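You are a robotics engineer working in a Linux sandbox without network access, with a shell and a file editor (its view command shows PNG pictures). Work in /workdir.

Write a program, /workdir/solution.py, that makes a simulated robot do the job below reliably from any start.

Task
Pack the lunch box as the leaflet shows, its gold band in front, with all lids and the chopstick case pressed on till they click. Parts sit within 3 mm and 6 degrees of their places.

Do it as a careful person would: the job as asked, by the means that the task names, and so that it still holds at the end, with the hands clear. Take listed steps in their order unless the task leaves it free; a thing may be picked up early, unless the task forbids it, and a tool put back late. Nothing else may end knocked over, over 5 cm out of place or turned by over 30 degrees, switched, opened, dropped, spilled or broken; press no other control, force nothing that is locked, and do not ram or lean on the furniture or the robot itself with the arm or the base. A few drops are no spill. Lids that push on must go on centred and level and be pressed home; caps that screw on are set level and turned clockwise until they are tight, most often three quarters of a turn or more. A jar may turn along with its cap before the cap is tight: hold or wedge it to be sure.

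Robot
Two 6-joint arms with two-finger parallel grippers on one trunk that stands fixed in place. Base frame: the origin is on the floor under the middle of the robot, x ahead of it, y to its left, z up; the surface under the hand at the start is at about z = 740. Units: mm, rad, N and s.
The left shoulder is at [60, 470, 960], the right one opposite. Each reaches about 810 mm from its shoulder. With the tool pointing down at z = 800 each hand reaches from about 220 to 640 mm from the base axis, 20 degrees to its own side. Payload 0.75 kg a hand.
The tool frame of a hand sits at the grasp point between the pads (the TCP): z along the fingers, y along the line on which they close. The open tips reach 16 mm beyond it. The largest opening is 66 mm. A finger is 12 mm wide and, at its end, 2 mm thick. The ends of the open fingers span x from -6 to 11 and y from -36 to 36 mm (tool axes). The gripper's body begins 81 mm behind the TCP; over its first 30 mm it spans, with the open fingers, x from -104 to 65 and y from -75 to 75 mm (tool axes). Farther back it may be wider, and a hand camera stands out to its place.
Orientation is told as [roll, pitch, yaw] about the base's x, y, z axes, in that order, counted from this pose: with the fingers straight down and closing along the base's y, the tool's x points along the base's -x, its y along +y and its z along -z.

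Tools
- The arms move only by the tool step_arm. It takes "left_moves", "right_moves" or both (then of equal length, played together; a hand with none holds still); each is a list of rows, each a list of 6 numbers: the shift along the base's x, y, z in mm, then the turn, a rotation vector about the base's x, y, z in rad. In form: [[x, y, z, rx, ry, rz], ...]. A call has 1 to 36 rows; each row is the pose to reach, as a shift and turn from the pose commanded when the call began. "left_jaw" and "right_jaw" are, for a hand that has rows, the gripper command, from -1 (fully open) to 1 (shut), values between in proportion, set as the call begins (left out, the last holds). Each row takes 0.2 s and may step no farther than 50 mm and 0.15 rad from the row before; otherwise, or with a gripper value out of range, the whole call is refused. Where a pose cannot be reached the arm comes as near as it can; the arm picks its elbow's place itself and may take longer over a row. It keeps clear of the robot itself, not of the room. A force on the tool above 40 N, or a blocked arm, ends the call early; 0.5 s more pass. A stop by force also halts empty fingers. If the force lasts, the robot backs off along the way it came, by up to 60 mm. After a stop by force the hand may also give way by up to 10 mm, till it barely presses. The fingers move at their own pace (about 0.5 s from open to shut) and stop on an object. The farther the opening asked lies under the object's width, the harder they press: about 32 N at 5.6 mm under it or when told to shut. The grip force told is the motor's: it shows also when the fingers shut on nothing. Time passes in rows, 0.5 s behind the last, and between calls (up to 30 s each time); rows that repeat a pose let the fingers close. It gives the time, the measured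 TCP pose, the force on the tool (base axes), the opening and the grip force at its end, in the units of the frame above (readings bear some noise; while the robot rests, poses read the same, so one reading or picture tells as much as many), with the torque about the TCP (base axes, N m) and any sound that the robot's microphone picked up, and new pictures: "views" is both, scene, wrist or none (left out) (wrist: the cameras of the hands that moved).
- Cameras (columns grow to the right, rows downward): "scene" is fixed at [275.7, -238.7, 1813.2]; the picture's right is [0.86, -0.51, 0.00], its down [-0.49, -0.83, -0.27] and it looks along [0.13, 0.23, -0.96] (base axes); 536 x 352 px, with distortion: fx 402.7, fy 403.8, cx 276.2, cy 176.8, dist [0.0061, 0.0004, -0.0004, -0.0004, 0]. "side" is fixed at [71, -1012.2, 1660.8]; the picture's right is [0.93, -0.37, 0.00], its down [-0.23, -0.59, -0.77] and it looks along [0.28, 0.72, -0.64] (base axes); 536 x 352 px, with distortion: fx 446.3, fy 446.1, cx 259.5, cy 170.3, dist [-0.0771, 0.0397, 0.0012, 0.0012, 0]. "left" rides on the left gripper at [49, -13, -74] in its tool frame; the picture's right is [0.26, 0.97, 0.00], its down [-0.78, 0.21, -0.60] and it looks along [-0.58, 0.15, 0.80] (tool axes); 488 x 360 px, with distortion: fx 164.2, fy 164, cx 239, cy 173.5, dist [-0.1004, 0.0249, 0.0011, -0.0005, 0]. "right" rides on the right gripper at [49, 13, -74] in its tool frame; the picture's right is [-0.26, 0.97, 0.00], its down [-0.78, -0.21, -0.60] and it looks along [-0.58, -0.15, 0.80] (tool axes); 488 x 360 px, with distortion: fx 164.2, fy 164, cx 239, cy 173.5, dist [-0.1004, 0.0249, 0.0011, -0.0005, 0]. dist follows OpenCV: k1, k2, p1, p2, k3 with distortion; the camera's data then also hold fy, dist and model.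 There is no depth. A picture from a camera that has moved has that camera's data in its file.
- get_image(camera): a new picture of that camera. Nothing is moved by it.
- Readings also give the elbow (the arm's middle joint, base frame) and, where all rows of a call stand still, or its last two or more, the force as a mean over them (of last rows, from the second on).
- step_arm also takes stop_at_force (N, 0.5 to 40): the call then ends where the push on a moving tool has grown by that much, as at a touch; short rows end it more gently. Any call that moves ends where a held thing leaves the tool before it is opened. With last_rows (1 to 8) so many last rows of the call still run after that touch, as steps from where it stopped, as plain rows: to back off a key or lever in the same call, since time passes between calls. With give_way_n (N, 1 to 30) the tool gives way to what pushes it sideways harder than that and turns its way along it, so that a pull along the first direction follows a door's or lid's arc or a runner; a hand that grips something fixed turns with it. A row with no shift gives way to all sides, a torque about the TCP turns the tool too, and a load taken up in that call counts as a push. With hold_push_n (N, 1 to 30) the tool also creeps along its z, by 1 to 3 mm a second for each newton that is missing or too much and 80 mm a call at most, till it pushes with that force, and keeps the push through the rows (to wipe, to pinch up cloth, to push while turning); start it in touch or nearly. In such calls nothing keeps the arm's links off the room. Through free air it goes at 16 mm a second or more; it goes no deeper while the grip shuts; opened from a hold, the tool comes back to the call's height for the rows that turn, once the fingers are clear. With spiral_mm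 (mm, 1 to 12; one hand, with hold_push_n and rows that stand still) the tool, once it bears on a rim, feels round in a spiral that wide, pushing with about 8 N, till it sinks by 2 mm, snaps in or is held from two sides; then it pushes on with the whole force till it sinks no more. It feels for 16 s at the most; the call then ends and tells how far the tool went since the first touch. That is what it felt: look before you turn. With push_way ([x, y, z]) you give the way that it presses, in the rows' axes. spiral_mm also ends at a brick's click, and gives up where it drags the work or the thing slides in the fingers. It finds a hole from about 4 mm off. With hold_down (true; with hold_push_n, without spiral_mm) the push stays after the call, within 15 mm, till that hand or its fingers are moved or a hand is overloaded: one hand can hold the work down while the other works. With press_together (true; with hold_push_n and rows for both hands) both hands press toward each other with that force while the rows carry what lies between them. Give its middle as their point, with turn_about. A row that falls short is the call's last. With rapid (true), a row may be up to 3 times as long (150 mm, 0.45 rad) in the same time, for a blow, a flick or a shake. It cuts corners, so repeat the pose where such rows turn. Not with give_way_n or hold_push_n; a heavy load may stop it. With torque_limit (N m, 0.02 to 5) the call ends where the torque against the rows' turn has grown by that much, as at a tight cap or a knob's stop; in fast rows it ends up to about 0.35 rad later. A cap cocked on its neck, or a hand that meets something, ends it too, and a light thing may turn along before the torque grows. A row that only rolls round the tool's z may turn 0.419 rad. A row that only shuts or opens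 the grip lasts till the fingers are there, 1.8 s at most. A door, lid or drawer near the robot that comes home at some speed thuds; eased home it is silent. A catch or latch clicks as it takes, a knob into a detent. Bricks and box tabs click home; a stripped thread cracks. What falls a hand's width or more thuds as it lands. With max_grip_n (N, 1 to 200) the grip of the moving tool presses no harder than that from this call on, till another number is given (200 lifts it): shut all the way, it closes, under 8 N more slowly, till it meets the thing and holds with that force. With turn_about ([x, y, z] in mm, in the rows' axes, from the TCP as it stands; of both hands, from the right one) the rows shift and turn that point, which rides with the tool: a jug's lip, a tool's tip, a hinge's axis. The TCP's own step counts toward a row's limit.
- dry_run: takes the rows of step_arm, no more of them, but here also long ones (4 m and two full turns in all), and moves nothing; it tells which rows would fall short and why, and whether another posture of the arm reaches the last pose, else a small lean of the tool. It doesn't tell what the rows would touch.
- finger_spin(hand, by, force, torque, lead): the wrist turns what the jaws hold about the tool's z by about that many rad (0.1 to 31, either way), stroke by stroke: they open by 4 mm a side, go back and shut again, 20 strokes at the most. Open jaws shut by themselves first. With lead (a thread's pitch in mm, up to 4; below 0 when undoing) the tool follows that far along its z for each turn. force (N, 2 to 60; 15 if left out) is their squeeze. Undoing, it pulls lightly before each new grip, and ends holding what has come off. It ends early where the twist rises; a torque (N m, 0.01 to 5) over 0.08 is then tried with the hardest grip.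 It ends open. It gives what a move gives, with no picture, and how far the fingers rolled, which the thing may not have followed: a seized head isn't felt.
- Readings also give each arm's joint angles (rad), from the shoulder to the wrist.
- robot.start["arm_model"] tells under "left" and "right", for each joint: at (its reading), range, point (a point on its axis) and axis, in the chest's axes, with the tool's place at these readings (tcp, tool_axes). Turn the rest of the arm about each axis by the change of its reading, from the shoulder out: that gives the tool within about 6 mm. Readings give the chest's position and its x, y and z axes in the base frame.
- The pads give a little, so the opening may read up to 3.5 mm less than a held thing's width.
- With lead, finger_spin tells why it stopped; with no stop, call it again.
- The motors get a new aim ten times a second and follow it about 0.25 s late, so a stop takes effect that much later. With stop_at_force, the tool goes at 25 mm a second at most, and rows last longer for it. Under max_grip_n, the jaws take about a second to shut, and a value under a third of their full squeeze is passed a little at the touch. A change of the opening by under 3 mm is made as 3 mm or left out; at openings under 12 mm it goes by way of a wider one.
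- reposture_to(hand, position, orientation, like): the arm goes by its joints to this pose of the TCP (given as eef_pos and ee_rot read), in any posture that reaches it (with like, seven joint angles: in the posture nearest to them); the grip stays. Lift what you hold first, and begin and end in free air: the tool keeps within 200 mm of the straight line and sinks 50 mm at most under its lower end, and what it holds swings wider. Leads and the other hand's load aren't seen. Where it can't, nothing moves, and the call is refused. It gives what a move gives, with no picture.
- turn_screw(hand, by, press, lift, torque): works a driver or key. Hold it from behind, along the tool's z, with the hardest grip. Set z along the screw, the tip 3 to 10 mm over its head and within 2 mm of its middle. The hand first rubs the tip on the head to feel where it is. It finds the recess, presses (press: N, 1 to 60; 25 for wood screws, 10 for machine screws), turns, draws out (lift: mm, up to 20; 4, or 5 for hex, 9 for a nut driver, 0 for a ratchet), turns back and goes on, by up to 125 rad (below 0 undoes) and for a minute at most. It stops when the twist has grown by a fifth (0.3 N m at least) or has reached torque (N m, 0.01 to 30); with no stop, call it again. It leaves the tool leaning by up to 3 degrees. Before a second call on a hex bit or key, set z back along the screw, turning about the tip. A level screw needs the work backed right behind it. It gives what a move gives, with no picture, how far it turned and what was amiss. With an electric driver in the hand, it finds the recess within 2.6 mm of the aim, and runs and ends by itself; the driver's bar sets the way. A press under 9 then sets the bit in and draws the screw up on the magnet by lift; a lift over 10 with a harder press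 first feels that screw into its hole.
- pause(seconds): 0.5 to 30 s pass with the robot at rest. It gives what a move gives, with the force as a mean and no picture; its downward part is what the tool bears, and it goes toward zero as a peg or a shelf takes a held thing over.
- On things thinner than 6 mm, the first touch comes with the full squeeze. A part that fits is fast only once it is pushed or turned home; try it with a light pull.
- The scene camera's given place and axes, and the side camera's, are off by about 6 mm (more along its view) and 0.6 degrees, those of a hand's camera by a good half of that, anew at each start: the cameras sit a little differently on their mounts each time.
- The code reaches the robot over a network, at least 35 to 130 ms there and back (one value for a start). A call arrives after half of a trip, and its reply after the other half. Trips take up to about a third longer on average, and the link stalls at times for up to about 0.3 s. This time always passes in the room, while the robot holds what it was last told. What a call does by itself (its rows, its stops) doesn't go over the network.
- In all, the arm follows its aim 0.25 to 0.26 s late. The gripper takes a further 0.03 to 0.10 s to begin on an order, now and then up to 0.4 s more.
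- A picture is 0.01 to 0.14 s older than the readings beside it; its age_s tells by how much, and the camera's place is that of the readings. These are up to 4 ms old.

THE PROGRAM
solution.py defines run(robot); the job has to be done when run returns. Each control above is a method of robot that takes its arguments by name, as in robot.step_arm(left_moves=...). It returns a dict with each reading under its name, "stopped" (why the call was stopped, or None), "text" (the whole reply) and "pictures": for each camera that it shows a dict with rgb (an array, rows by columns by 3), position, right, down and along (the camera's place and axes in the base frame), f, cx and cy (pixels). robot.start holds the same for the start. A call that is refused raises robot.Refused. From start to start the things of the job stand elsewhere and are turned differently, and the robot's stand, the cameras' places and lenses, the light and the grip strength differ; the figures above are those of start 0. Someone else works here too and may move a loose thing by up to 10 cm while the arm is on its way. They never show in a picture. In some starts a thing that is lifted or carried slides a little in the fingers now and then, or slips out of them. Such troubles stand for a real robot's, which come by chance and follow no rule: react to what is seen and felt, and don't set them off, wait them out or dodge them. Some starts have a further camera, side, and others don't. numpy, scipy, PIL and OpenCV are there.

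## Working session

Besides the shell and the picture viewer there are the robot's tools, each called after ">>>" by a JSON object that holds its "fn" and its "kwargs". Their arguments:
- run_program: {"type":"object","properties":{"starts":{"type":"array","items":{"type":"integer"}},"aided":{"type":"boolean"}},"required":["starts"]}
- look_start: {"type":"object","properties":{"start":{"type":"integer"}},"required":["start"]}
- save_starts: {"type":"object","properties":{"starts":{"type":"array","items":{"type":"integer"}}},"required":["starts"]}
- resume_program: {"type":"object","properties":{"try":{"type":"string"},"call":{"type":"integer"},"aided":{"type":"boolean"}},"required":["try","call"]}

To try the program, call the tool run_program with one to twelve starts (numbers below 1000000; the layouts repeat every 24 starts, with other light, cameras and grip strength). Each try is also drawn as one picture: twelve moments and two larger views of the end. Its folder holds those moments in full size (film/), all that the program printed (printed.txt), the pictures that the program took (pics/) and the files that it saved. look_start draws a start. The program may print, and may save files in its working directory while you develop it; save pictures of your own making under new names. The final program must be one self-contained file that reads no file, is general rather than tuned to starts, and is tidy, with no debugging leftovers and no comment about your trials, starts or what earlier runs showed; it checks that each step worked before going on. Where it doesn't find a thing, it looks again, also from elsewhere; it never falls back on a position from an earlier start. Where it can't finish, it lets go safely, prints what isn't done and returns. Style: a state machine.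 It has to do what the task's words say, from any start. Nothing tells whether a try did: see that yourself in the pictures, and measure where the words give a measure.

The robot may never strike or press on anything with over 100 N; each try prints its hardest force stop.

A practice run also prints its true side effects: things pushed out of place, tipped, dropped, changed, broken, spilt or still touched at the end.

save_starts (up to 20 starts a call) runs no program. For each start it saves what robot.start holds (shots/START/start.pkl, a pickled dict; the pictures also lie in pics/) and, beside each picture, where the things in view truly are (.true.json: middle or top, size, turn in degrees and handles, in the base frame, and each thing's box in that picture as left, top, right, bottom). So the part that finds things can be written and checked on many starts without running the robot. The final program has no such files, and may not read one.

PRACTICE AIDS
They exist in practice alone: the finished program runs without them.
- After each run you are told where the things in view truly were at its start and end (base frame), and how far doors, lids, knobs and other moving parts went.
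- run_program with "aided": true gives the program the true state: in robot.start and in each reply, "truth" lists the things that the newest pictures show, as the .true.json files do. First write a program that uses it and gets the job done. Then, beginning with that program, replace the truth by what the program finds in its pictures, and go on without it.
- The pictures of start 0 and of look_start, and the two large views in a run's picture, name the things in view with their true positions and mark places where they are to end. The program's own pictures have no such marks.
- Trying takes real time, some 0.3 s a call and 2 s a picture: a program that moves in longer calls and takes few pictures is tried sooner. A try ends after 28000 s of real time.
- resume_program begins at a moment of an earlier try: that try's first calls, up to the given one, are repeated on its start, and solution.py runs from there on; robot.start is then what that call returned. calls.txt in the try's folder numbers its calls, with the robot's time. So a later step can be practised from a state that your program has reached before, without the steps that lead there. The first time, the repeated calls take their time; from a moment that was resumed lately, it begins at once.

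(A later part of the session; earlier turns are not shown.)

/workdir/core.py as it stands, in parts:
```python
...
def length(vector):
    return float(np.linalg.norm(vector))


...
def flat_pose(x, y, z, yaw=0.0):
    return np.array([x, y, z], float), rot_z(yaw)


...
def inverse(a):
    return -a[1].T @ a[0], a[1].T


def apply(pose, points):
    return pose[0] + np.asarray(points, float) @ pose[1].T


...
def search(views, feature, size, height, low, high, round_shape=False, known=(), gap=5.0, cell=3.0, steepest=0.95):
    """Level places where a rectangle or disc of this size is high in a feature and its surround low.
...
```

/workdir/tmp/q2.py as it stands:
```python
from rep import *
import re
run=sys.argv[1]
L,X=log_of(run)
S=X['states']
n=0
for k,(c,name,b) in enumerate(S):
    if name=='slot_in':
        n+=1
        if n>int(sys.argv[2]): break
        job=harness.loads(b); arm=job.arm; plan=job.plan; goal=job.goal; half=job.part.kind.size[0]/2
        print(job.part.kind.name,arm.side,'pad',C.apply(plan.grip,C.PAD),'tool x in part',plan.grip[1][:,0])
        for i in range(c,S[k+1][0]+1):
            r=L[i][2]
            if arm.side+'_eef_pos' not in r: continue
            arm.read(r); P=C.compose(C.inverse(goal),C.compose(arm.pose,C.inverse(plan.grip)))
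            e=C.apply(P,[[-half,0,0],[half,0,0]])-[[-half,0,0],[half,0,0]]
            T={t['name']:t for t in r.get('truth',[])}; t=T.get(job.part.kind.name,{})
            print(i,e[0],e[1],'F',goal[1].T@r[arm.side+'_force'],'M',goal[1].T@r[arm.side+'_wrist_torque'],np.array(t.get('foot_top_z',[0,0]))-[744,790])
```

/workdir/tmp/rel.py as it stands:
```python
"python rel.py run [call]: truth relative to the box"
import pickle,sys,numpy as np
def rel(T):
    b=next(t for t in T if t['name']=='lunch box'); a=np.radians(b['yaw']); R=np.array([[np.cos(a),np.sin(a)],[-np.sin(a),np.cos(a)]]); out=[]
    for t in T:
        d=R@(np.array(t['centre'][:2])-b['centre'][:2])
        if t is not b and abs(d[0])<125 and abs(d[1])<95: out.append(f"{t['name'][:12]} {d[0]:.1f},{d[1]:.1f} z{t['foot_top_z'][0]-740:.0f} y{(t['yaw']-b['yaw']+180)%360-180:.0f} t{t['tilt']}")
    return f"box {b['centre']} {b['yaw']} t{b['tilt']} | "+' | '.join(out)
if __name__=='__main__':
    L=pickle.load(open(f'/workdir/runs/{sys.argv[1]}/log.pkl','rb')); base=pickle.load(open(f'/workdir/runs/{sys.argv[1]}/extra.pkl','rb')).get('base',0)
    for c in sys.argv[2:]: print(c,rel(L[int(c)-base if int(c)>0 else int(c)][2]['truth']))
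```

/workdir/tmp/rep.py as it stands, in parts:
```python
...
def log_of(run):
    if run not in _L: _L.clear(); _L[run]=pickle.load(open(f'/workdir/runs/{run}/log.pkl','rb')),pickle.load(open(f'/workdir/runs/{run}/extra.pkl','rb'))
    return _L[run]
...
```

>>> {"fn": "run_program", "kwargs": {"starts": [5,18,6], "aided": true}}

```text
start 5: the program ran to its end; ended at 1677 s after 1030 calls; force stops 0; side effects: none; picture: runs/024_start5/film.png
truly, at the start (base frame, mm): lunch box middle [448.0, -130.0, 767.0], turned -90.0 degrees; long divider middle [580.0, 155.0, 767.0], turned -92.0 degrees; short divider middle [532.0, 157.0, 767.0], turned -92.0 degrees; small croquette middle [310.0, 182.0, 757.0], turned -92.0 degrees; small croquette middle [390.0, 180.0, 757.0], turned -92.0 degrees; chicken bite middle [309.0, 113.0, 760.0], turned -92.0 degrees; chicken bite middle [389.0, 111.0, 760.0], turned -92.0 degrees; rice roll slice middle [307.0, 46.0, 755.0], turned -92.0 degrees; rice roll slice middle [387.0, 44.0, 755.0], turned -92.0 degrees; kimchi cup middle [297.0, -106.0, 754.0], turned 132.0 degrees; kimchi cup middle [265.0, -364.0, 754.0], turned 58.0 degrees; cup lid middle [256.0, -182.0, 745.0], turned -78.0 degrees; cup lid middle [263.0, -292.0, 745.0], turned -78.0 degrees; lunch box lid middle [479.0, -360.0, 757.0], turned 1.0 degrees; chopstick case middle [333.0, -425.0, 749.0], turned -90.0 degrees; steel food tray middle [349.0, 113.0, 745.0], turned -92.0 degrees
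truly, at the end (base frame, mm): lunch box middle [300.0, -88.0, 767.0], turned -91.0 degrees; long divider middle [301.0, -88.0, 767.0], turned -91.0 degrees; short divider middle [301.0, -88.0, 767.0], turned -1.0 degrees; small croquette middle [343.0, -59.0, 757.0], turned -92.0 degrees; small croquette middle [343.0, -7.0, 757.0], turned -90.0 degrees; chicken bite middle [342.0, -170.0, 760.0], turned -92.0 degrees; chicken bite middle [342.0, -119.0, 760.0], turned -94.0 degrees; rice roll slice middle [260.0, -5.0, 755.0], turned -90.0 degrees; rice roll slice middle [259.0, -55.0, 755.0], turned -92.0 degrees; kimchi cup middle [258.0, -117.0, 758.0], turned -154.0 degrees; kimchi cup middle [256.0, -168.0, 758.0], turned 134.0 degrees; cup lid middle [258.0, -117.0, 771.0], turned 11.0 degrees; cup lid middle [256.0, -168.0, 771.0], turned 12.0 degrees; lunch box lid middle [300.0, -88.0, 804.0], turned 89.0 degrees; chopstick case middle [300.0, -88.0, 824.0], turned -91.0 degrees; pizza box lid flap middle [408.0, -580.0, 741.0], turned to 0.0 degrees (shut 90.0, open 0.0)
truly, parts that move: pizza box lid flap turns from 90 (shut) to 0 (open) degrees: 0 at the start, 0 to 0 on the way, 0 at the end

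start 18: the program ran to its end; ended at 1882 s after 1119 calls; force stops 0; side effects: none; picture: runs/024_start18/film.png
truly, at the start (base frame, mm): lunch box middle [531.0, -136.0, 767.0], turned -93.0 degrees; long divider middle [667.0, 128.0, 767.0], turned -89.0 degrees; short divider middle [619.0, 127.0, 767.0], turned -89.0 degrees; small croquette middle [413.0, 194.0, 757.0], turned -88.0 degrees; small croquette middle [493.0, 196.0, 757.0], turned -88.0 degrees; chicken bite middle [416.0, 125.0, 760.0], turned -88.0 degrees; chicken bite middle [496.0, 127.0, 760.0], turned -88.0 degrees; rice roll slice middle [417.0, 58.0, 755.0], turned -88.0 degrees; rice roll slice middle [497.0, 60.0, 755.0], turned -88.0 degrees; kimchi cup middle [358.0, -94.0, 754.0], turned 179.0 degrees; kimchi cup middle [348.0, -404.0, 754.0], turned 154.0 degrees; cup lid middle [382.0, -191.0, 745.0], turned 109.0 degrees; cup lid middle [349.0, -292.0, 745.0], turned -91.0 degrees; lunch box lid middle [572.0, -400.0, 757.0], turned -82.0 degrees; chopstick case middle [410.0, -411.0, 749.0], turned -95.0 degrees; steel food tray middle [455.0, 127.0, 745.0], turned -88.0 degrees
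truly, at the end (base frame, mm): lunch box middle [380.0, -117.0, 767.0], turned -101.0 degrees; long divider middle [380.0, -117.0, 767.0], turned -101.0 degrees; short divider middle [380.0, -116.0, 767.0], turned -11.0 degrees; small croquette middle [437.0, -47.0, 757.0], turned -102.0 degrees; small croquette middle [426.0, -96.0, 757.0], turned -102.0 degrees; chicken bite middle [415.0, -157.0, 760.0], turned -105.0 degrees; chicken bite middle [405.0, -206.0, 760.0], turned -102.0 degrees; rice roll slice middle [344.0, -81.0, 755.0], turned -100.0 degrees; rice roll slice middle [356.0, -27.0, 755.0], turned -102.0 degrees; kimchi cup middle [333.0, -139.0, 758.0], turned -152.0 degrees; kimchi cup middle [323.0, -191.0, 758.0], turned -131.0 degrees; cup lid middle [333.0, -139.0, 771.0], turned 138.0 degrees; cup lid middle [324.0, -191.0, 772.0], turned -31.0 degrees; lunch box lid middle [380.0, -117.0, 804.0], turned -101.0 degrees; chopstick case middle [380.0, -117.0, 824.0], turned -101.0 degrees; pizza box lid flap middle [508.0, -580.0, 741.0], turned to 0.0 degrees (shut 90.0, open 0.0)
truly, parts that move: pizza box lid flap turns from 90 (shut) to 0 (open) degrees: 0 at the start, 0 to 0 on the way, 0 at the end

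start 6: the program ran to its end; ended at 1805 s after 1103 calls; force stops 0; side effects: none; picture: runs/024_start6/film.png
truly, at the start (base frame, mm): lunch box middle [590.0, -92.0, 767.0], turned -95.0 degrees; long divider middle [653.0, 161.0, 767.0], turned -101.0 degrees; short divider middle [606.0, 170.0, 767.0], turned -101.0 degrees; small croquette middle [388.0, 241.0, 757.0], turned -82.0 degrees; small croquette middle [467.0, 252.0, 757.0], turned -82.0 degrees; chicken bite middle [398.0, 172.0, 760.0], turned -82.0 degrees; chicken bite middle [477.0, 184.0, 760.0], turned -82.0 degrees; rice roll slice middle [407.0, 106.0, 755.0], turned -82.0 degrees; rice roll slice middle [487.0, 117.0, 755.0], turned -82.0 degrees; kimchi cup middle [449.0, 9.0, 754.0], turned -152.0 degrees; kimchi cup middle [437.0, -60.0, 754.0], turned 172.0 degrees; cup lid middle [422.0, -147.0, 745.0], turned -91.0 degrees; cup lid middle [412.0, -242.0, 745.0], turned -87.0 degrees; lunch box lid middle [566.0, -370.0, 757.0], turned -90.0 degrees; chopstick case middle [385.0, -382.0, 749.0], turned -65.0 degrees; steel food tray middle [437.0, 179.0, 745.0], turned -82.0 degrees
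truly, at the end (base frame, mm): lunch box middle [372.0, -64.0, 767.0], turned -91.0 degrees; long divider middle [373.0, -64.0, 767.0], turned -91.0 degrees; short divider middle [373.0, -65.0, 767.0], turned -1.0 degrees; small croquette middle [414.0, -34.0, 757.0], turned -91.0 degrees; small croquette middle [415.0, 15.0, 757.0], turned -90.0 degrees; chicken bite middle [415.0, -146.0, 760.0], turned -89.0 degrees; chicken bite middle [415.0, -95.0, 760.0], turned -94.0 degrees; rice roll slice middle [332.0, -33.0, 755.0], turned -90.0 degrees; rice roll slice middle [332.0, 18.0, 755.0], turned -90.0 degrees; kimchi cup middle [330.0, -93.0, 758.0], turned -93.0 degrees; kimchi cup middle [330.0, -144.0, 758.0], turned -144.0 degrees; cup lid middle [330.0, -93.0, 771.0], turned -45.0 degrees; cup lid middle [330.0, -144.0, 771.0], turned -27.0 degrees; lunch box lid middle [372.0, -64.0, 804.0], turned -91.0 degrees; chopstick case middle [372.0, -64.0, 824.0], turned 89.0 degrees; pizza box left lid wing middle [412.0, -627.0, 741.0], turned to 0.0 degrees (shut 90.0, open 0.0)
truly, parts that move: pizza box left lid wing turns from 90 (shut) to 0 (open) degrees: 0 at the start, 0 to 0 on the way, 0 at the end; pizza box lid flap turns from 90 (shut) to 0 (open) degrees: 0 at the start, 0 to 0 on the way, 0 at the end
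```

```bash
cd /workdir/tmp
cat > sm.py <<'E'
"summary of runs"
from rep import *
import re
P={'small croquette':[(-30.5,42.25),(-81.5,42.25)],'chicken bite':[(30.5,42.25),(81.5,42.25)],'rice roll slice':[(-30.5,-42.25),(-81.5,-42.25)],'kimchi cup':[(30.5,-42.25),(81.5,-42.25)],'cup lid':[(30.5,-42.25),(81.5,-42.25)]}
for run in sys.argv[1:]:
    print('==',run)
    for l in open(f'/workdir/runs/{run}/dbg.txt'):
        if re.search(r'STATE (try_again|search|recover|put_back|shift)|STOP|KEY (?!heard snap)|TEXT|FAILED|Traceback|not clear',l) or ('PLACED' in l and not l.rstrip().endswith('None')): print(l.rstrip()[:150])
    L,X=log_of(run); T={}
    r=L[-1][2]
    if 'truth' not in r: continue
    for e in L[-40:]:
        tt=e[2].get('truth',[])
        for n in {t['name'] for t in tt}:
            q=[t for t in tt if t['name']==n]
            if len(q)>=len(T.get(n,[])) or len(q)==2: T[n]=q
    b=T['lunch box'][0]; B=C.flat_pose(*b['centre'][:2],740,np.radians(b['yaw'])); o=[]
    for n,q in T.items():
        for t in q:
            if 'pizza' in n or 'tray' in n or n=='lunch box': continue
            p=C.apply(C.inverse(B),t['centre'])[:2]; d=min((p-g for g in np.array(P.get(n,[(0,0)]))),key=C.length)
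            y=(t['yaw']-b['yaw']+45)%90-45
            o.append(f"{n.split()[-1 if 'small' in n else 0][:5]} {C.length(d):.1f}"+(f"/{y:.0f}" if 'cup' not in n else f"z{t['foot_top_z'][0]-740:.0f}")+(f" TILT{t['tilt']}" if t['tilt']>0 else ''))
    print(' | '.join(sorted(o)))
E
python sm.py 024_start5 024_start18 024_start6
```

```text
== 024_start5
[102 190s] STATE shift_tray
[386 680s] PLACED croquette [-0.4 -1.6  0. ] 0.8 False is 1.6 mm and 1 degrees off its place
[600 1038s] PLACED chicken bite [ 2.4 -1.4  0. ] 0.7 False is 2.7 mm and 1 degrees off its place
chick 0.4/-3 | chick 1.2/-1 | chops 0.0/0 | croqu 0.7/1 | croqu 0.8/-1 | cup 0.8z26 | cup 1.1z26 | kimch 0.8z4 | kimch 1.1z4 | long 1.0/0 | lunch 0.0/0 | rice 1.1/1 | rice 1.9/-1 | short 1.0/0
== 024_start18
[251 479s] STATE try_again long divider
[410 753s] PLACED croquette [ 1.8 -1.5  0. ] 10.8 False is 2.4 mm and 11 degrees off its place
[427 777s] STATE search_goal croquette
[506 916s] STATE search_goal croquette
[533 962s] PLACED croquette [2.5 0.4 0. ] 0.8 False is 2.5 mm and 1 degrees off its place
[693 1229s] PLACED chicken bite [-4.  -1.1  0. ] 0.8 False is 4.1 mm and 1 degrees off its place
[751 1322s] PLACED rice roll [-1.1  2.   0. ] 0.2 False is 2.2 mm and 0 degrees off its place
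[945 1631s] PLACED cup lid [-1.9 -0.2  0. ] 0.3 True is 2.0 mm and 0 degrees off its place
chick 1.3/-1 | chick 2.1/-4 | chops 0.0/0 | croqu 1.6/-1 | croqu 1.9/-1 | cup 0.3z26 | cup 2.3z27 | kimch 0.3z4 | kimch 2.1z4 | long 0.0/0 | lunch 0.0/0 | rice 2.0/1 | rice 2.7/-1 | short 1.0/0
== 024_start6
[310 575s] STATE search_part short divider
[413 752s] PLACED croquette [ 0.6 -1.6  0. ] 0.8 False is 1.7 mm and 1 degrees off its place
[614 1091s] PLACED chicken bite [ 2.8 -1.5  0. ] 0.1 False is 3.2 mm and 0 degrees off its place
[633 1117s] PLACED chicken bite [-0.  -1.2  0. ] 5.4 False is 1.2 mm and 5 degrees off its place
[667 1165s] PLACED chicken bite [ 1.7 -1.4  0. ] 0.4 False is 2.2 mm and 0 degrees off its place
[835 1428s] PLACED kimchi cup [-2.1  0.8  0. ] 0.2 False is 2.2 mm and 0 degrees off its place
chick 1.3/-3 | chick 2.2/2 | chops 0.0/0 | croqu 0.8/0 | croqu 1.9/1 | cup 1.1z26 | cup 1.8z26 | kimch 1.1z4 | kimch 1.8z4 | long 1.0/0 | lunch 0.0/0 | rice 0.9/1 | rice 1.7/1 | short 1.4/0
```

```bash
cd /workdir/tmp; python placed.py 024_start18; python rel.py 024_start18 -1;  grep -v "sink\|nudge" ../runs/024_start18/dbg.txt | cut -c1-160 | grep "station \|plan "; python q2.py 024_start18 2 | cut -c1-140
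```

```text
291 left long  divider [3.3 0.5 0. ] 179.6 False None 0: 1.0,0.2 y0
344 left short  divider [-0.7  0.8  0. ] 179.7 False None 0: 0.2,-1.0 y90
410 right croquette  [ 1.8 -1.5  0. ] 10.8 False is 2.4 mm and 11 degrees off its place -30: 3.5,-2.0 y11
454 right croquette  [ 0.4 -0.3  0. ] 0.2 False None -30: 1.2,-0.4 y-1
533 right croquette  [2.5 0.4 0. ] 0.8 False is 2.5 mm and 1 degrees off its place -82: 4.1,-0.4 y-1 | -30: 1.4,-1.4 y0
557 right croquette  [0.2 0.1 0. ] 0.9 False None -82: 1.2,-1.0 y-1 | -30: 1.4,-1.4 y0
630 right chicken  bite [-0.4 -1.4  0. ] 0.3 False None 82: 2.3,-1.5 y-1
693 right chicken  bite [-4.  -1.1  0. ] 0.8 False is 4.1 mm and 1 degrees off its place 30: 0.1,-0.6 y-6 | 82: 2.3,-1.5 y-1
713 right chicken  bite [-0.2 -0.8  0. ] 0.4 False None 30: 3.1,-0.1 y-5 | 82: 2.3,-1.5 y-1
751 left rice  roll [-1.1  2.   0. ] 0.2 False is 2.2 mm and 0 degrees off its place -30: -2.5,2.2 y-1
774 right rice  roll [ 0.  -0.9  0. ] 1.4 False None -30: 1.0,-0.1 y1
812 left rice  roll [-0.7  0.7  0. ] 0.0 False None -30: 2.0,0.0 y1 | -82: -2.3,1.5 y-1
844 right kimchi  cup [-1.2 -0.4  0. ] 3.5 False None 30: -0.9,0.1 y-50
882 right kimchi  cup [-0.  -0.1  0. ] 3.4 False None 30: -0.9,0.1 y-50 | 82: 2.0,0.4 y-30
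945 right cup  lid [-1.9 -0.2  0. ] 0.3 True is 2.0 mm and 0 degrees off its place 30: -1.1,1.1 y-121
967 right cup  lid [ 0.1 -0.4  0. ] 4.1 True None 30: 0.1,0.3 y-121
1008 right cup  lid [-0.6  0.   0. ] 0.2 True None 30: 0.1,0.3 y-121 | 82: 1.8,1.4 y70
1059 right box  lid [-1.6 -0.5  0. ] 179.7 True None 0: 0.0,0.0 y0
1117 right chopstick  case [-0.5  0.8  0. ] 0.2 True None 0: 0.0,0.0 y0
-1 box [380.0, -117.0, 767.0] -101.0 t0 | long divider 0.0,0.0 z4 y0 t0 | short divide -1.0,-0.2 z4 y90 t0 | small croque -79.6,42.6 z4 y-1 t0 | small croque -29.4,41.1 z4 y-1 t0 | chicken bite 32.6,42.0 z4 y-4 t0 | chicken bite 82.6,41.5 z4 y-1 t0 | rice roll sl -28.5,-42.2 z4 y1 t0 | rice roll sl -83.8,-40.7 z4 y-1 t0 | kimchi cup 30.6,-41.9 z4 y-51 t0 | kimchi cup 83.5,-41.8 z4 y-30 t0 | cup lid 30.6,-41.9 z26 y-121 t0 | cup lid 83.3,-40.9 z27 y70 t0 | lunch box li 0.0,0.0 z47 y0 t0 | chopstick ca 0.0,0.0 z75 y0 t0
[102 193s] station [ 383.5 -111.   740. ] 0.0 [43.2  inf  inf 26.9  inf 25.6  8.   5.3]
[102 193s] station [ 386.1 -114.   740. ] -6.000000000000001 [43.4  inf  inf  inf  inf 25.7  8.7  5.4]
[102 193s] station [ 388.7 -117.   740. ] -12.000000000000002 [43.7 16.3  inf  inf  inf 25.7 10.2  5.6]
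[102 193s] station [ 391.4 -123.   740. ] -18.0 [46.  14.3  inf  inf  inf 25.8 10.7  6.4]
[102 193s] station [ 394. -132.  740.] -24.000000000000004 [ inf 14.   inf  inf  inf 26.8 10.7 10.5]
[102 193s] station [383.5 -75.  740. ] 0.0 [43.1 14.  20.5  8.1  inf  inf  4.1  3.3]
[102 193s] station [386.1 -78.  740. ] -6.000000000000001 [43.2 13.6  inf 10.2  inf  inf  4.3  3.4]
[102 193s] station [388.7 -84.  740. ] -12.000000000000002 [43.4 13.3  inf  inf  inf  inf  4.7  3.6]
[102 193s] station [391.4 -90.  740. ] -18.0 [43.7 13.2  inf  inf  inf  inf  5.7  4. ]
[102 193s] station [394. -99. 740.] -24.000000000000004 [46.1 13.1  inf  inf  inf  inf  9.4  4.9]
[102 193s] STATE choose_station 
[102 193s] station [ 383.5 -111.   740. ] 0.0 [43.2  inf  inf 26.9  inf 25.6  8.   5.3]
[102 193s] station [ 386.1 -114.   740. ] -6.000000000000001 [43.4  inf  inf  inf  inf 25.7  8.7  5.4]
[102 193s] station [ 388.7 -117.   740. ] -12.000000000000002 [43.7 16.3  inf  inf  inf 25.7 10.2  5.6]
[102 193s] station [ 391.4 -123.   740. ] -18.0 [46.  14.3  inf  inf  inf 25.8 10.7  6.4]
[102 193s] station [ 394. -132.  740.] -24.000000000000004 [ inf 14.   inf  inf  inf 26.8 10.7 10.5]
[102 193s] plan right 0.4 [ 0.  0. 21.] 0.0 False
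[134 277s] plan right 2.1 [0. 0. 7.] 0.0 False
[182 361s] station error [-0.7 -0.6 -0.6]
[208 406s] plan left 43.6 [80.  0. 35.] 25.0 True
[291 541s] plan left 14.2 [50.  0. 35.] 30.0 True
[344 633s] plan left 6.8 [ 0.   0.  13.5] 0.0 False
[379 695s] plan right 4.9 [ 0.   0.  13.5] 0.0 True
[410 753s] plan right 6.8 [ 0.   0.  13.5] 0.0 True
[454 822s] plan left 6.1 [ 0.   0.  13.5] 0.0 False
[490 885s] plan right 5.5 [ 0.   0.  13.5] 0.0 True
[533 962s] plan right 6.3 [ 0.   0.  13.5] 0.0 True
[557 994s] plan left 3.9 [ 0.   0.  15.5] 5.0 False
[592 1054s] plan right 2.6 [ 0.   0.  15.5] 0.0 True
[630 1116s] plan left 3.6 [ 0.   0.  15.5] 5.0 False
[664 1176s] plan right 2.8 [ 0.   0.  15.5] 0.0 True
[693 1229s] plan right 2.8 [ 0.   0.  15.5] 0.0 True
[713 1256s] plan left 8.3 [ 0.  0. 18.] 15.0 True
[751 1322s] plan right 3.7 [ 0.  0. 18.] 0.0 True
[774 1360s] plan left 5.5 [ 0.  0. 18.] 10.0 True
[812 1426s] plan right 0.7 [ 0.  0. 21.] 5.0 True
[844 1482s] plan right 0.7 [ 0.  0. 21.] 5.0 True
[882 1542s] plan right 2.5 [0. 0. 7.] 0.0 True
[945 1631s] plan right 2.3 [0. 0. 7.] 5.0 True
[967 1659s] plan right 2.3 [0. 0. 7.] 0.0 True
[1008 1719s] plan right 1.0 [ 0.  0. 22.] 0.0 True
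[1059 1792s] plan right 0.9 [ 0.  0. 14.] 0.0 True
long divider left pad [80.  -0.  31.6] tool x in part [ 0.9 -0.  -0.4]
234 [ 0.1 -0.6 56.8] [ 0.1 -0.7 57.4] F [-1.3 -1.1  3. ] M [ 0.2 -0.2 -0.1] [57. 58.]
235 [-4.4  0.9 79.6] [-5.4  0.3 59.2] F [-11.  -16.7  -2.5] M [ 0.2 -0.2 -0.2] [60. 79.]
236 [-3.4  0.8 78.5] [-4.4  0.2 58.1] F [-0.6 -1.2  3.9] M [ 0.2 -0.2 -0.1] [59. 78.]
237 [-2.1  0.3 63.2] [-3.1 -0.4 43.3] F [-0.3 -1.7  4.2] M [ 0.2 -0.2 -0.2] [44. 63.]
238 [ 0.1 -1.3 58.1] [-0.6 -0.9 40.6] F [-0.4 -0.9  1.9] M [ 0.  0. -0.] [41. 58.]
239 [ 0.8  2.1 54.7] [ 0.2  2.1 39.2] F [-1.6 -0.8  1.6] M [ 0.1  0.  -0. ] [40. 54.]
240 [ 0.5  3.  52.2] [ 0.   2.2 37.9] F [-3.4 -4.8  2.3] M [ 0.2 -0.  -0.1] [39. 52.]
241 [ 3.2  4.2 39.6] [ 3.2  4.  40.3] F [ 9.4 12.5  1.7] M [-0.2  0.2  0.1] [39. 41.]
242 [ 3.2  2.3 39.1] [ 3.2  1.8 40.2] F [ 8.7 11.2  1.9] M [ 0.3 -0.1 -0.1] [39. 41.]
243 [ 2.8  0.5 39.5] [ 2.8 -0.1 40.6] F [5.5 9.3 1.3] M [ 0.3 -0.1 -0.1] [39. 41.]
244 [ 0.9 -5.4 38.9] [ 0.9 -5.8 37. ] F [ 1.2 -0.4  7.6] M [ 0.1 -0.4 -0.2] [38. 38.]
245 [ 0.9 -5.4 38.9] [ 0.9 -5.8 37. ] F [1.2 0.5 8.6] M [ 0.1 -0.4 -0.2] [38. 38.]
247 [ 0.8 -5.2 39.6] [ 0.8 -5.8 36.9] F [ 1.6 -0.   9.5] M [-0.1 -0.4 -0.1] [38. 38.]
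248 [ 0.7 -5.3 39.8] [ 0.7 -5.9 36.9] F [ 6.3  7.1 10.9] M [-0.3 -0.1 -0. ] [38. 38.]
249 [ 0.7 -5.6 40.1] [ 0.6 -6.  36.8] F [ 0.6 -2.  13.9] M [-0.1 -0.3 -0.1] [38. 38.]
250 [ 0.5 -6.  40.8] [ 0.5 -5.9 36.6] F [ 6.8  8.5 15.4] M [-0.4 -0.2  0. ] [38. 38.]
251 [ 0.6 -6.1 41.5] [ 0.5 -5.9 36.3] F [-1.9 -7.1 18.6] M [ 0.1 -0.4 -0.2] [38. 38.]
long divider left pad [79.9 -0.1 31.6] tool x in part [ 0.9 -0.  -0.4]
264 [-0.3 -0.8 57.6] [-0.3 -0.  57.2] F [-0.5  0.7  2.6] M [-0.  -0.1 -0. ] [58. 58.]
265 [-2.9  1.  77.4] [-3.7 -0.  58.8] F [-10.9 -17.3  -3.5] M [ 0.2 -0.2 -0.2] [59. 78.]
266 [-3.8  1.1 79.3] [-4.8  0.2 59.2] F [-1.4 -1.5  3.4] M [ 0.2 -0.2 -0.2] [60. 80.]
267 [-2.6  0.5 60.7] [-3.5 -0.4 40.9] F [-1.2 -2.   2.8] M [ 0.3 -0.1 -0.2] [42. 61.]
268 [ 1.  -1.3 54.2] [ 0.4  0.2 38. ] F [3.5 6.3 1.2] M [-0.2  0.1  0.2] [39. 55.]
269 [ 2.6  2.  51.7] [ 2.1  1.8 37.6] F [ 8.8 12.6  0.9] M [-0.2  0.2  0.2] [38. 52.]
270 [ 2.6  2.9 50.7] [ 2.1  2.  37.2] F [0.5 4.  0.8] M [ 0.2 -0.  -0.1] [38. 51.]
271 [ 2.8  4.4 40.8] [ 2.8  3.6 40.9] F [ 7.6 13.6  1.1] M [-0.2  0.2  0.1] [41. 41.]
272 [ 1.8  2.4 40.4] [ 1.8  1.3 41. ] F [ 8.2 13.5  1.1] M [-0.2  0.2  0.1] [41. 42.]
273 [ 2.9 -0.4 38.7] [ 2.9 -0.  40.6] F [5.4 8.1 0.2] M [ 0.1  0.  -0. ] [39. 41.]
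274 [ 2.4 -0.  29.5] [ 2.4 -0.2 30.9] F [5.3 9.3 0.3] M [-0.3 -0.   0.1] [30. 32.]
275 [ 2.4 -0.  29.4] [ 2.4 -0.2 30.8] F [4.6 8.  1. ] M [-0.3 -0.   0.1] [30. 32.]
277 [ 2.6  0.9 27.1] [ 2.6  0.3 28.5] F [3.6 6.1 3.1] M [ 0.2 -0.2 -0.2] [27. 29.]
278 [ 1.2 -0.9 25.8] [ 1.2 -0.9 26. ] F [-0.6 -1.2  3. ] M [ 0.2 -0.2 -0.2] [26. 27.]
279 [ 1.  -0.8 22.7] [ 1.  -1.  22.7] F [-0.5 -0.8  3.9] M [ 0.2 -0.2 -0.1] [23. 23.]
280 [ 1.  -1.4 18.6] [ 1.  -1.1 18.6] F [-0.2 -0.2  4. ] M [ 0.2 -0.2 -0.2] [19. 19.]
281 [ 0.8 -0.9 15. ] [ 0.8 -1.  14.7] F [ 0.1 -0.5  3.6] M [ 0.2 -0.2 -0.2] [15. 15.]
282 [ 0.9 -0.5 10.7] [ 0.9 -0.9 10.5] F [-0.1 -1.   3.5] M [ 0.2 -0.2 -0.1] [11. 11.]
283 [ 1.  -0.6  6.7] [ 1.  -1.1  6.5] F [ 0.7 -0.2  3.9] M [ 0.2 -0.2 -0.1] [7. 7.]
284 [ 1.5 -0.4  0.4] [ 1.5 -0.6  0.8] F [4.  4.8 2.8] M [ 0.1 -0.2 -0.1] [1. 2.]
285 [ 0.9 -1.   0.1] [ 0.9 -1.  -0.2] F [-2.2 -2.4  3.1] M [ 0.2 -0.2 -0.1] [1. 1.]
286 [ 1.1  0.5 -1.6] [ 1.1  0.6 -1.3] F [5.8 8.5 2.4] M [-0.2  0.1  0.1] [0. 0.]
287 [ 1.5  0.4 19.6] [ 1.5  0.2 20. ] F [ -6.7 -10.1  -5.3] M [-0.1  0.2  0.1] [0. 0.]
288 [ 1.1  1.  47.8] [ 1.1  1.2 48.2] F [-1.9 -2.  -5.2] M [-0.2  0.1  0.1] [0. 0.]
289 [ 0.8  0.8 49.6] [ 0.8  0.5 50.4] F [ -7.7 -10.5  -3.4] M [ 0.3 -0.  -0.1] [0. 0.]
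```

```bash
cd /workdir; ls; ls src tmp | head -100; wc -l src/*.py
```

```text
__pycache__
core.py
dev.py
final.py
harness.py
kin.py
pics
runs
shots
solution.py
src
start0
tmp
src:
a_base.py
b_arm.py
build.sh
c_view.py
d_box.py
e_parts.py
f_scene.py
final.sh
g_plan.py
h_job.py

tmp:
a.png
b.png
b1.py
b2.py
b3.py
b4.py
c.png
c1.py
c8.npy
d.png
d2.py
dev_solution.py
dims.py
e1.pkl
e1.py
e2.pkl
e2.py
e22.py
e22b.py
e23.py
e24.py
e25.py
e26.py
e27.py
e3.py
e3b.py
e3c.py
e4.py
e5.py
e6.py
e7.py
e_008_start33_left.png
e_008_start33_right.png
e_008_start9_left.png
e_008_start9_right.png
ed.py
f5.py
fing.py
fitleaf.py
geo.py
hd.py
hd2.py
j1.py
j2.py
jl.py
k1.py
leaf.py
lid1.py
lid2.py
m0.png
m1.png
m1.py
m2.png
mont.py
moved.py
ov.py
pan2.png
pan3.png
pan4.png
pan6.png
pan7.png
pan8.png
pl.py
placed.py
q.py
q2.py
rel.py
rep.py
s1.py
s1.txt
s2.py
s2.txt
s3.py
s4.py
sim.py
sm.py
src_020
src_021
src_023
st2.py
stack.py
sysid.py
t1.py
t10.py
t11.py
t12.py
t13.py
   107 src/a_base.py
   236 src/b_arm.py
   275 src/c_view.py
   181 src/d_box.py
   217 src/e_parts.py
   172 src/f_scene.py
   213 src/g_plan.py
   649 src/h_job.py
  2050 total
```

```bash
cd /workdir; cat src/a_base.py src/b_arm.py
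```

```text
"""Pack the lunch box as its leaflet shows.

The hand cameras first calibrate both arms against the box rim and the fingertips.  A state machine then
brings the box within reach of both arms and works through the leaflet, measuring each part just before it
is taken and again after it is put down.  Units are mm, rad and N; a pose is a pair (position, rotation).
"""
import contextlib
import itertools
from dataclasses import dataclass, replace

import cv2
import numpy as np
from scipy.ndimage import map_coordinates
from scipy.optimize import least_squares
from scipy.spatial.transform import Rotation

TABLE = 740.0
UP = np.array([0.0, 0.0, 1.0])


class Failed(Exception):
    """A step could not be done; the message tells what is left undone."""


class Stopped(Exception):
    """A move was cut short: the hand met something, or lost what it held."""


# ---------------------------------------------------------------- geometry

def turn(vector):
    """Rotation matrix of a rotation vector."""
    return cv2.Rodrigues(np.array(vector, float))[0]


def turn_of(matrix):
    """Rotation vector of a rotation matrix."""
    return Rotation.from_matrix(matrix).as_rotvec()


def rot_z(angle):
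    c, s = np.cos(angle), np.sin(angle)
    return np.array([[c, -s, 0.0], [s, c, 0.0], [0.0, 0.0, 1.0]])


def rot_y(angle):
    c, s = np.cos(angle), np.sin(angle)
    return np.array([[c, 0.0, s], [0.0, 1.0, 0.0], [-s, 0.0, c]])


def wrap(angle, period=2 * np.pi):
    return (angle + period / 2) % period - period / 2


def length(vector):
    return float(np.linalg.norm(vector))


def distance(a, b):
    """How far two poses lie apart, seen from above."""
    return length((a[0] - b[0])[:2])


def flat_pose(x, y, z, yaw=0.0):
    return np.array([x, y, z], float), rot_z(yaw)


def yaw_of(pose):
    return float(np.arctan2(pose[1][1, 0], pose[1][0, 0]))


def swivel(a, b):
    """How far two poses are turned against each other, seen from above."""
    return abs(wrap(yaw_of(a) - yaw_of(b)))


def compose(a, b):
    return a[0] + a[1] @ b[0], a[1] @ b[1]


def inverse(a):
    return -a[1].T @ a[0], a[1].T


def apply(pose, points):
    return pose[0] + np.asarray(points, float) @ pose[1].T


def nudged(pose, step):
    """The pose shifted by step[:3] and turned about its own origin by step[3:], in the outer axes."""
    return pose[0] + step[:3], turn(step[3:]) @ pose[1]


def difference(a, b):
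    """The step that nudges pose b into pose a."""
    return np.r_[a[0] - b[0], turn_of(a[1] @ b[1].T)]


def raised(pose, height):
    return pose[0] + height * UP, pose[1]


def hand_turn(yaw, lean=0.0):
    """Fingers down with the camera's side toward yaw; lean tips the hand over toward the camera's side."""
    return rot_z(yaw) @ rot_y(lean) @ np.diag([1.0, -1.0, -1.0])


# ---------------------------------------------------------------- the arms

UPPER_ARM = np.array([59.5, 0.0, 300.0])
FOREARM, HAND = 300.0, 200.0
ELBOW_OFFSET = np.arctan2(UPPER_ARM[0], UPPER_ARM[2])
MOST_REACH = 596.0                                  # shoulder to wrist, short of a straight elbow
JOINT_LOW = np.array([-2.9, -1.0, 0.3, -1.5, 0.25, -2.95])
JOINT_HIGH = np.array([2.9, 1.205, 2.6, 1.5, 2.15, 2.95])
OPEN = 66.0
MOST_PUSH = 35.0
TIP = np.array([2.5, 0.0, 16.0])                    # middle between the fingertips, tool axes
HAND_BODY = np.array(list(itertools.product((-104.0, 65.0), (-96.0, 96.0), (-81.0, -150.0))))
TRUNK_FRONT, TRUNK_TOP = 145.0, 980.0
SWING = np.array([0.014, 0.05, 0.04, 0.025, 0.03, 0.025])       # more than friction holds each joint back


def forward(shoulder, q):
    swing = rot_z(q[0])
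    fore = swing @ rot_y(q[1] + q[2])
    tool = fore @ rot_z(q[3]) @ rot_y(q[4]) @ rot_z(q[5])
    return shoulder + swing @ rot_y(q[1]) @ UPPER_ARM + FOREARM * fore[:, 2] + HAND * tool[:, 2], tool


def backward(shoulder, pose):
    """Joint angles (elbow up) for a tool pose."""
    wrist = pose[0] - HAND * pose[1][:, 2] - shoulder
    upper = length(UPPER_ARM)
    bend = np.arccos(np.clip((wrist @ wrist - upper ** 2 - FOREARM ** 2) / (2 * upper * FOREARM), -1, 1))
    swing = np.arctan2(wrist[1], wrist[0])
    lift = (np.arctan2(np.hypot(wrist[0], wrist[1]), wrist[2]) - ELBOW_OFFSET
            - np.arctan2(FOREARM * np.sin(bend), upper + FOREARM * np.cos(bend)))
    m = (rot_z(swing) @ rot_y(lift + bend + ELBOW_OFFSET)).T @ pose[1]
    return np.array([swing, lift, bend + ELBOW_OFFSET, np.arctan2(m[1, 2], m[0, 2]),
                     np.arccos(np.clip(m[2, 2], -1, 1)), np.arctan2(m[2, 1], -m[2, 0])])


class Arm:
    """One arm, moved by true poses: it makes up for its encoders' offsets and for its joints' friction."""

    def __init__(self, robot, side):
        self.robot, self.side = robot, side
        self.sign = 1 if side == "left" else -1
        self.shoulder = np.array([60.0, 470.0 * self.sign, 960.0])
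        self.base = self.shoulder, np.eye(3)        # where the shoulder truly is
        self.offset = np.zeros(6)                   # true joint angles less the read ones
        self.way = np.ones(6)                       # the way that each joint last moved
        self.trim = np.zeros((2, 6))                # learnt lag of each joint, going back and going forth
        self.doubt = np.diag([4.0, 0.006, 0.006]) ** 2      # about the shoulder's height and tilts
        self.tint = np.ones(3)                      # its camera's colour cast
        self.shut = self.clicked = False
        self.read(robot.start)
        self.aim = self.q                           # the readings that the joints were last led to
        self.command = forward(self.shoulder, self.q)
        picture = robot.start["pictures"][side]
        self.mount = compose(inverse(self.command), camera_pose(picture))

    def read(self, reply):
        self.reply = reply
        tool = Rotation.from_euler("xyz", reply[self.side + "_ee_rot"]).as_matrix() @ np.diag([-1.0, 1.0, -1.0])
        self.q = backward(self.shoulder, (np.array(reply[self.side + "_eef_pos"], float), tool))
        self.width = reply[self.side + "_gripper_width"]
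        self.push = reply[self.side + "_force"][2]
        self.clicked |= any(sound in str(reply.get("heard")) for sound in ("snap", "click"))

    @property
    def pose(self):
        return self.pose_at(self.q)

    def pose_at(self, q):
        """Where the tool truly is at these readings."""
        return compose(self.base, forward(0.0, q + self.offset))

    def joints(self, pose):
        """The readings at which the tool truly has this pose."""
        return backward(0.0, compose(inverse(self.base), pose)) - self.offset

    def margin(self, pose):
        """How well the pose lies within reach, roughly in mm; below zero it is out of reach."""
        room = MOST_REACH - length(pose[0] - HAND * pose[1][:, 2] - self.base[0])
        q = self.joints(pose)
        body = apply(forward(self.shoulder, q), HAND_BODY)
        trunk = np.maximum(body[:, 0] - TRUNK_FRONT, body[:, 2] - TRUNK_TOP).min()
        return min(room, trunk, 400 * (q - JOINT_LOW).min(), 400 * (JOINT_HIGH - q).min())

    def jacobian(self, q, point):
        """Step of a point that rides with the tool, and the tool's turn, for each radian of each joint."""
        def at(angles):
            return compose(self.pose_at(angles), (point, np.eye(3)))
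        return np.array([difference(at(q + 1e-4 * e), at(q)) for e in np.eye(6)]).T / 1e-4

    def lag(self, q, way):
        """How far the command has to lead joints that move this way."""
        pose = forward(self.shoulder, q)
        radius = length((pose[0] - HAND * pose[1][:, 2] - self.shoulder)[:2])
        back = np.array([-0.003, -radius * 7e-5, -0.011, -0.0015, -0.0025, -0.0025])
        forth = np.array([0.003, -0.003, -0.002, 0.0015, 0.0025, 0.0025])
        return np.where(way > 0, forth + self.trim[1], back + self.trim[0])

    def send(self, commands, **options):
        """Play commanded joint angles, one row each, split up where a row would be too long."""
        poses, last = [], self.command
        for q in commands:
            pose = forward(self.shoulder, q)
            step = difference(pose, last)
            parts = int(max(length(step[:3]) / 48, length(step[3:]) / 0.14)) + 1
            poses += [nudged(last, step * (i + 1) / parts) for i in range(parts)]
            last = pose
        while poses:
            count = len(poses) if len(poses) <= 36 else 18
            batch, poses = poses[:count], poses[count:]
            rows = [difference(pose, self.command).tolist() for pose in batch]
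            self.command = batch[-1]
            reply = self.robot.step_arm(**{self.side + "_moves": rows}, **options)
            self.read(reply)
            if reply["stopped"]:
                self.command, self.aim = forward(self.shoulder, self.q), self.q
                raise Stopped(reply["stopped"])
            if any("out of reach" in key for key in reply):
                self.restart()

    def restart(self):
        """Make the commanded pose known again, where the arm stands."""
        self.way, self.aim = np.ones(6), self.q
        self.command = forward(self.shoulder, self.q + self.lag(self.q, self.way))
        angles = Rotation.from_matrix(self.command[1] @ np.diag([-1.0, 1.0, -1.0])).as_euler("xyz")
        with contextlib.suppress(self.robot.Refused):
            self.read(self.robot.reposture_to(hand=self.side, position=self.command[0].tolist(),
                                              orientation=angles.tolist(), like=list(self.reply[self.side + "_joint angles"])))

    def follow(self, goals):
        """Lead the joints through these readings, and rest at the last."""
        command, last = backward(self.shoulder, self.command), self.aim
        commands = []
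        for q in goals:
            onward = (q - last) * self.way
            moving = (onward > 0) | (onward < -0.004)
            self.way = np.where(onward < -0.004, -self.way, self.way)
            command = np.where(moving, q + self.lag(q, self.way), command)
            last = np.where(moving, q, last)
            commands.append(command)
        self.aim = last
        self.send(commands + commands[-1:])

    def line(self, start, end, pace):
        """Readings along a straight line, pace mm a row; the wrist's roll goes the way that its joint allows."""
        a, b = self.joints(start), self.joints(end)
        roll = b[5] - a[5]
        step = difference((end[0], end[1] @ rot_z(-roll)), start)
        rows = int(max(length(step[:3]), 280 * length(step[3:]), 200 * abs(roll)) / pace) + 1
        path = []
        for share in np.arange(1, rows + 1) / rows:
            position, tool = nudged(start, step * share)
            path.append(self.joints((position, tool @ rot_z(roll * share))))
        return path

    def move(self, *poses, pace=30.0):
        """Go through these poses on straight lines, and ease into the last."""
        stops = (self.pose_at(self.aim),) + poses
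        path = [self.aim] + [q for a, b in zip(stops, poses) for q in self.line(a, b, pace)]
        self.follow(path[1:-1] + [path[-1] + share * (path[-2] - path[-1]) for share in (0.4, 0.1, 0.0)])

    def settle(self, pose, point=TIP, within=0.8, tries=4):
        """Come to a pose with each joint moving as it will on the way down, till a point of the tool is in place."""
        goal = self.joints(pose)
        down = self.joints(raised(pose, -40)) - goal
        for _ in range(tries):
            self.way, self.aim = np.where(abs(down) > 0.004, np.sign(down), 1.0), goal
            self.send([goal + self.lag(goal, self.way) - share * self.way * SWING
                       for share in (1.0, 0.7, 0.45, 0.3, 0.2, 0.1, 0.0, 0.0)])
            self.trim[(self.way > 0).astype(int), range(6)] += 0.6 * np.clip(goal - self.q, -0.01, 0.01)
            error = apply(self.pose, point) - apply(pose, point)
            if length(error[:2]) < within and abs(error[2]) < 2 * within:
                break

    def wrist_step(self, point, shift):
        """The step of the wrist's joints that shifts a point of the tool by (x, y) and turns it by a yaw."""
        return np.r_[0, 0, 0, np.linalg.solve(self.jacobian(self.q, point)[[0, 1, 5], 3:], shift)]

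    def nudge(self, pose, point, within=0.6, tries=6, lever=30.0):
        """Bring the tool sideways into place with the wrist alone, whose friction is least.

        What counts is a point of the tool, and what lies as far from it as lever.
        """
        for _ in range(tries):
            error = np.r_[apply(pose, point) - apply(self.pose, point), difference(pose, self.pose)[3:]][[0, 1, 5]]
            say('  nudge', error * [1, 1, 100], self.push) #dbg
            if max(length(error[:2]), lever * abs(error[2])) < within:
                break
            step = self.wrist_step(point, 0.7 * error)
            step /= max(1.0, abs(step[:5]).max() / 0.015)
            self.aim = self.aim + step
            self.send([backward(self.shoulder, self.command) + step] * 2)

    def rock_down(self, depth, point, sway):
        """Go down by depth while the wrist sways a point of the tool to and fro by this vector."""
        start, step = self.pose_at(self.aim), self.wrist_step(point, np.r_[sway[:2], 0])
        self.follow([self.joints(raised(start, -depth * i / 32)) + step * np.sin(i * np.pi / 4) for i in range(1, 33)])

    def sink(self, depth, force, step=1.5):
        """Go straight down, by depth at most, till the push has grown by force or something clicks.

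        Once the tool is held up, each joint is led on by its share of an upright push, so that nothing is dragged.
        """
        start, free, clicked = self.pose_at(self.aim), self.push, self.clicked
        slope = self.jacobian(self.aim, TIP)[2]
        lead = 0.0
        while self.clicked == clicked and self.push < min(free + force, MOST_PUSH) and lead < depth + force:
            sunk = start[0][2] - self.pose[0][2]
            if sunk > depth - step / 2:
                break
            lead += step if self.push < 20 else 1.0
            sunk = min(lead, sunk + step)
            self.follow([self.joints(raised(start, -sunk)) - (lead - sunk) * slope / (slope @ slope)])
            say('  sink', round(lead, 1), self.pose[0] - start[0], self.reply[self.side + '_force'], self.width) #dbg
            free = min(free, self.push)

    def level(self, point, gap):
        """Raise and tilt the shoulder's model, given that at this point the fingertips truly lie lower by gap."""
        lever = point - self.base[0]
        slope = np.array([1.0, lever[1], -lever[0]])
        gain = self.doubt @ slope / (slope @ self.doubt @ slope + 0.2)
        self.doubt = self.doubt - np.outer(gain, slope @ self.doubt)
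        self.base = nudged(self.base, np.r_[0, 0, -gain * gap, 0])

    def grip(self, width, force=200.0, rows=3):
        """Set the opening, or shut with width 0, and wait for the fingers."""
        jaw = float(np.clip(1 - width / 33.0, -1, 1))
        self.shut = width == 0
        self.send([backward(self.shoulder, self.command)] * rows, max_grip_n=force, **{self.side + "_jaw": jaw})

    def look(self):
        """A picture from this hand, at rest."""
        self.read(self.robot.pause(seconds=0.5))
        return View(self.robot.get_image(camera=self.side)["pictures"][self.side], self)
```

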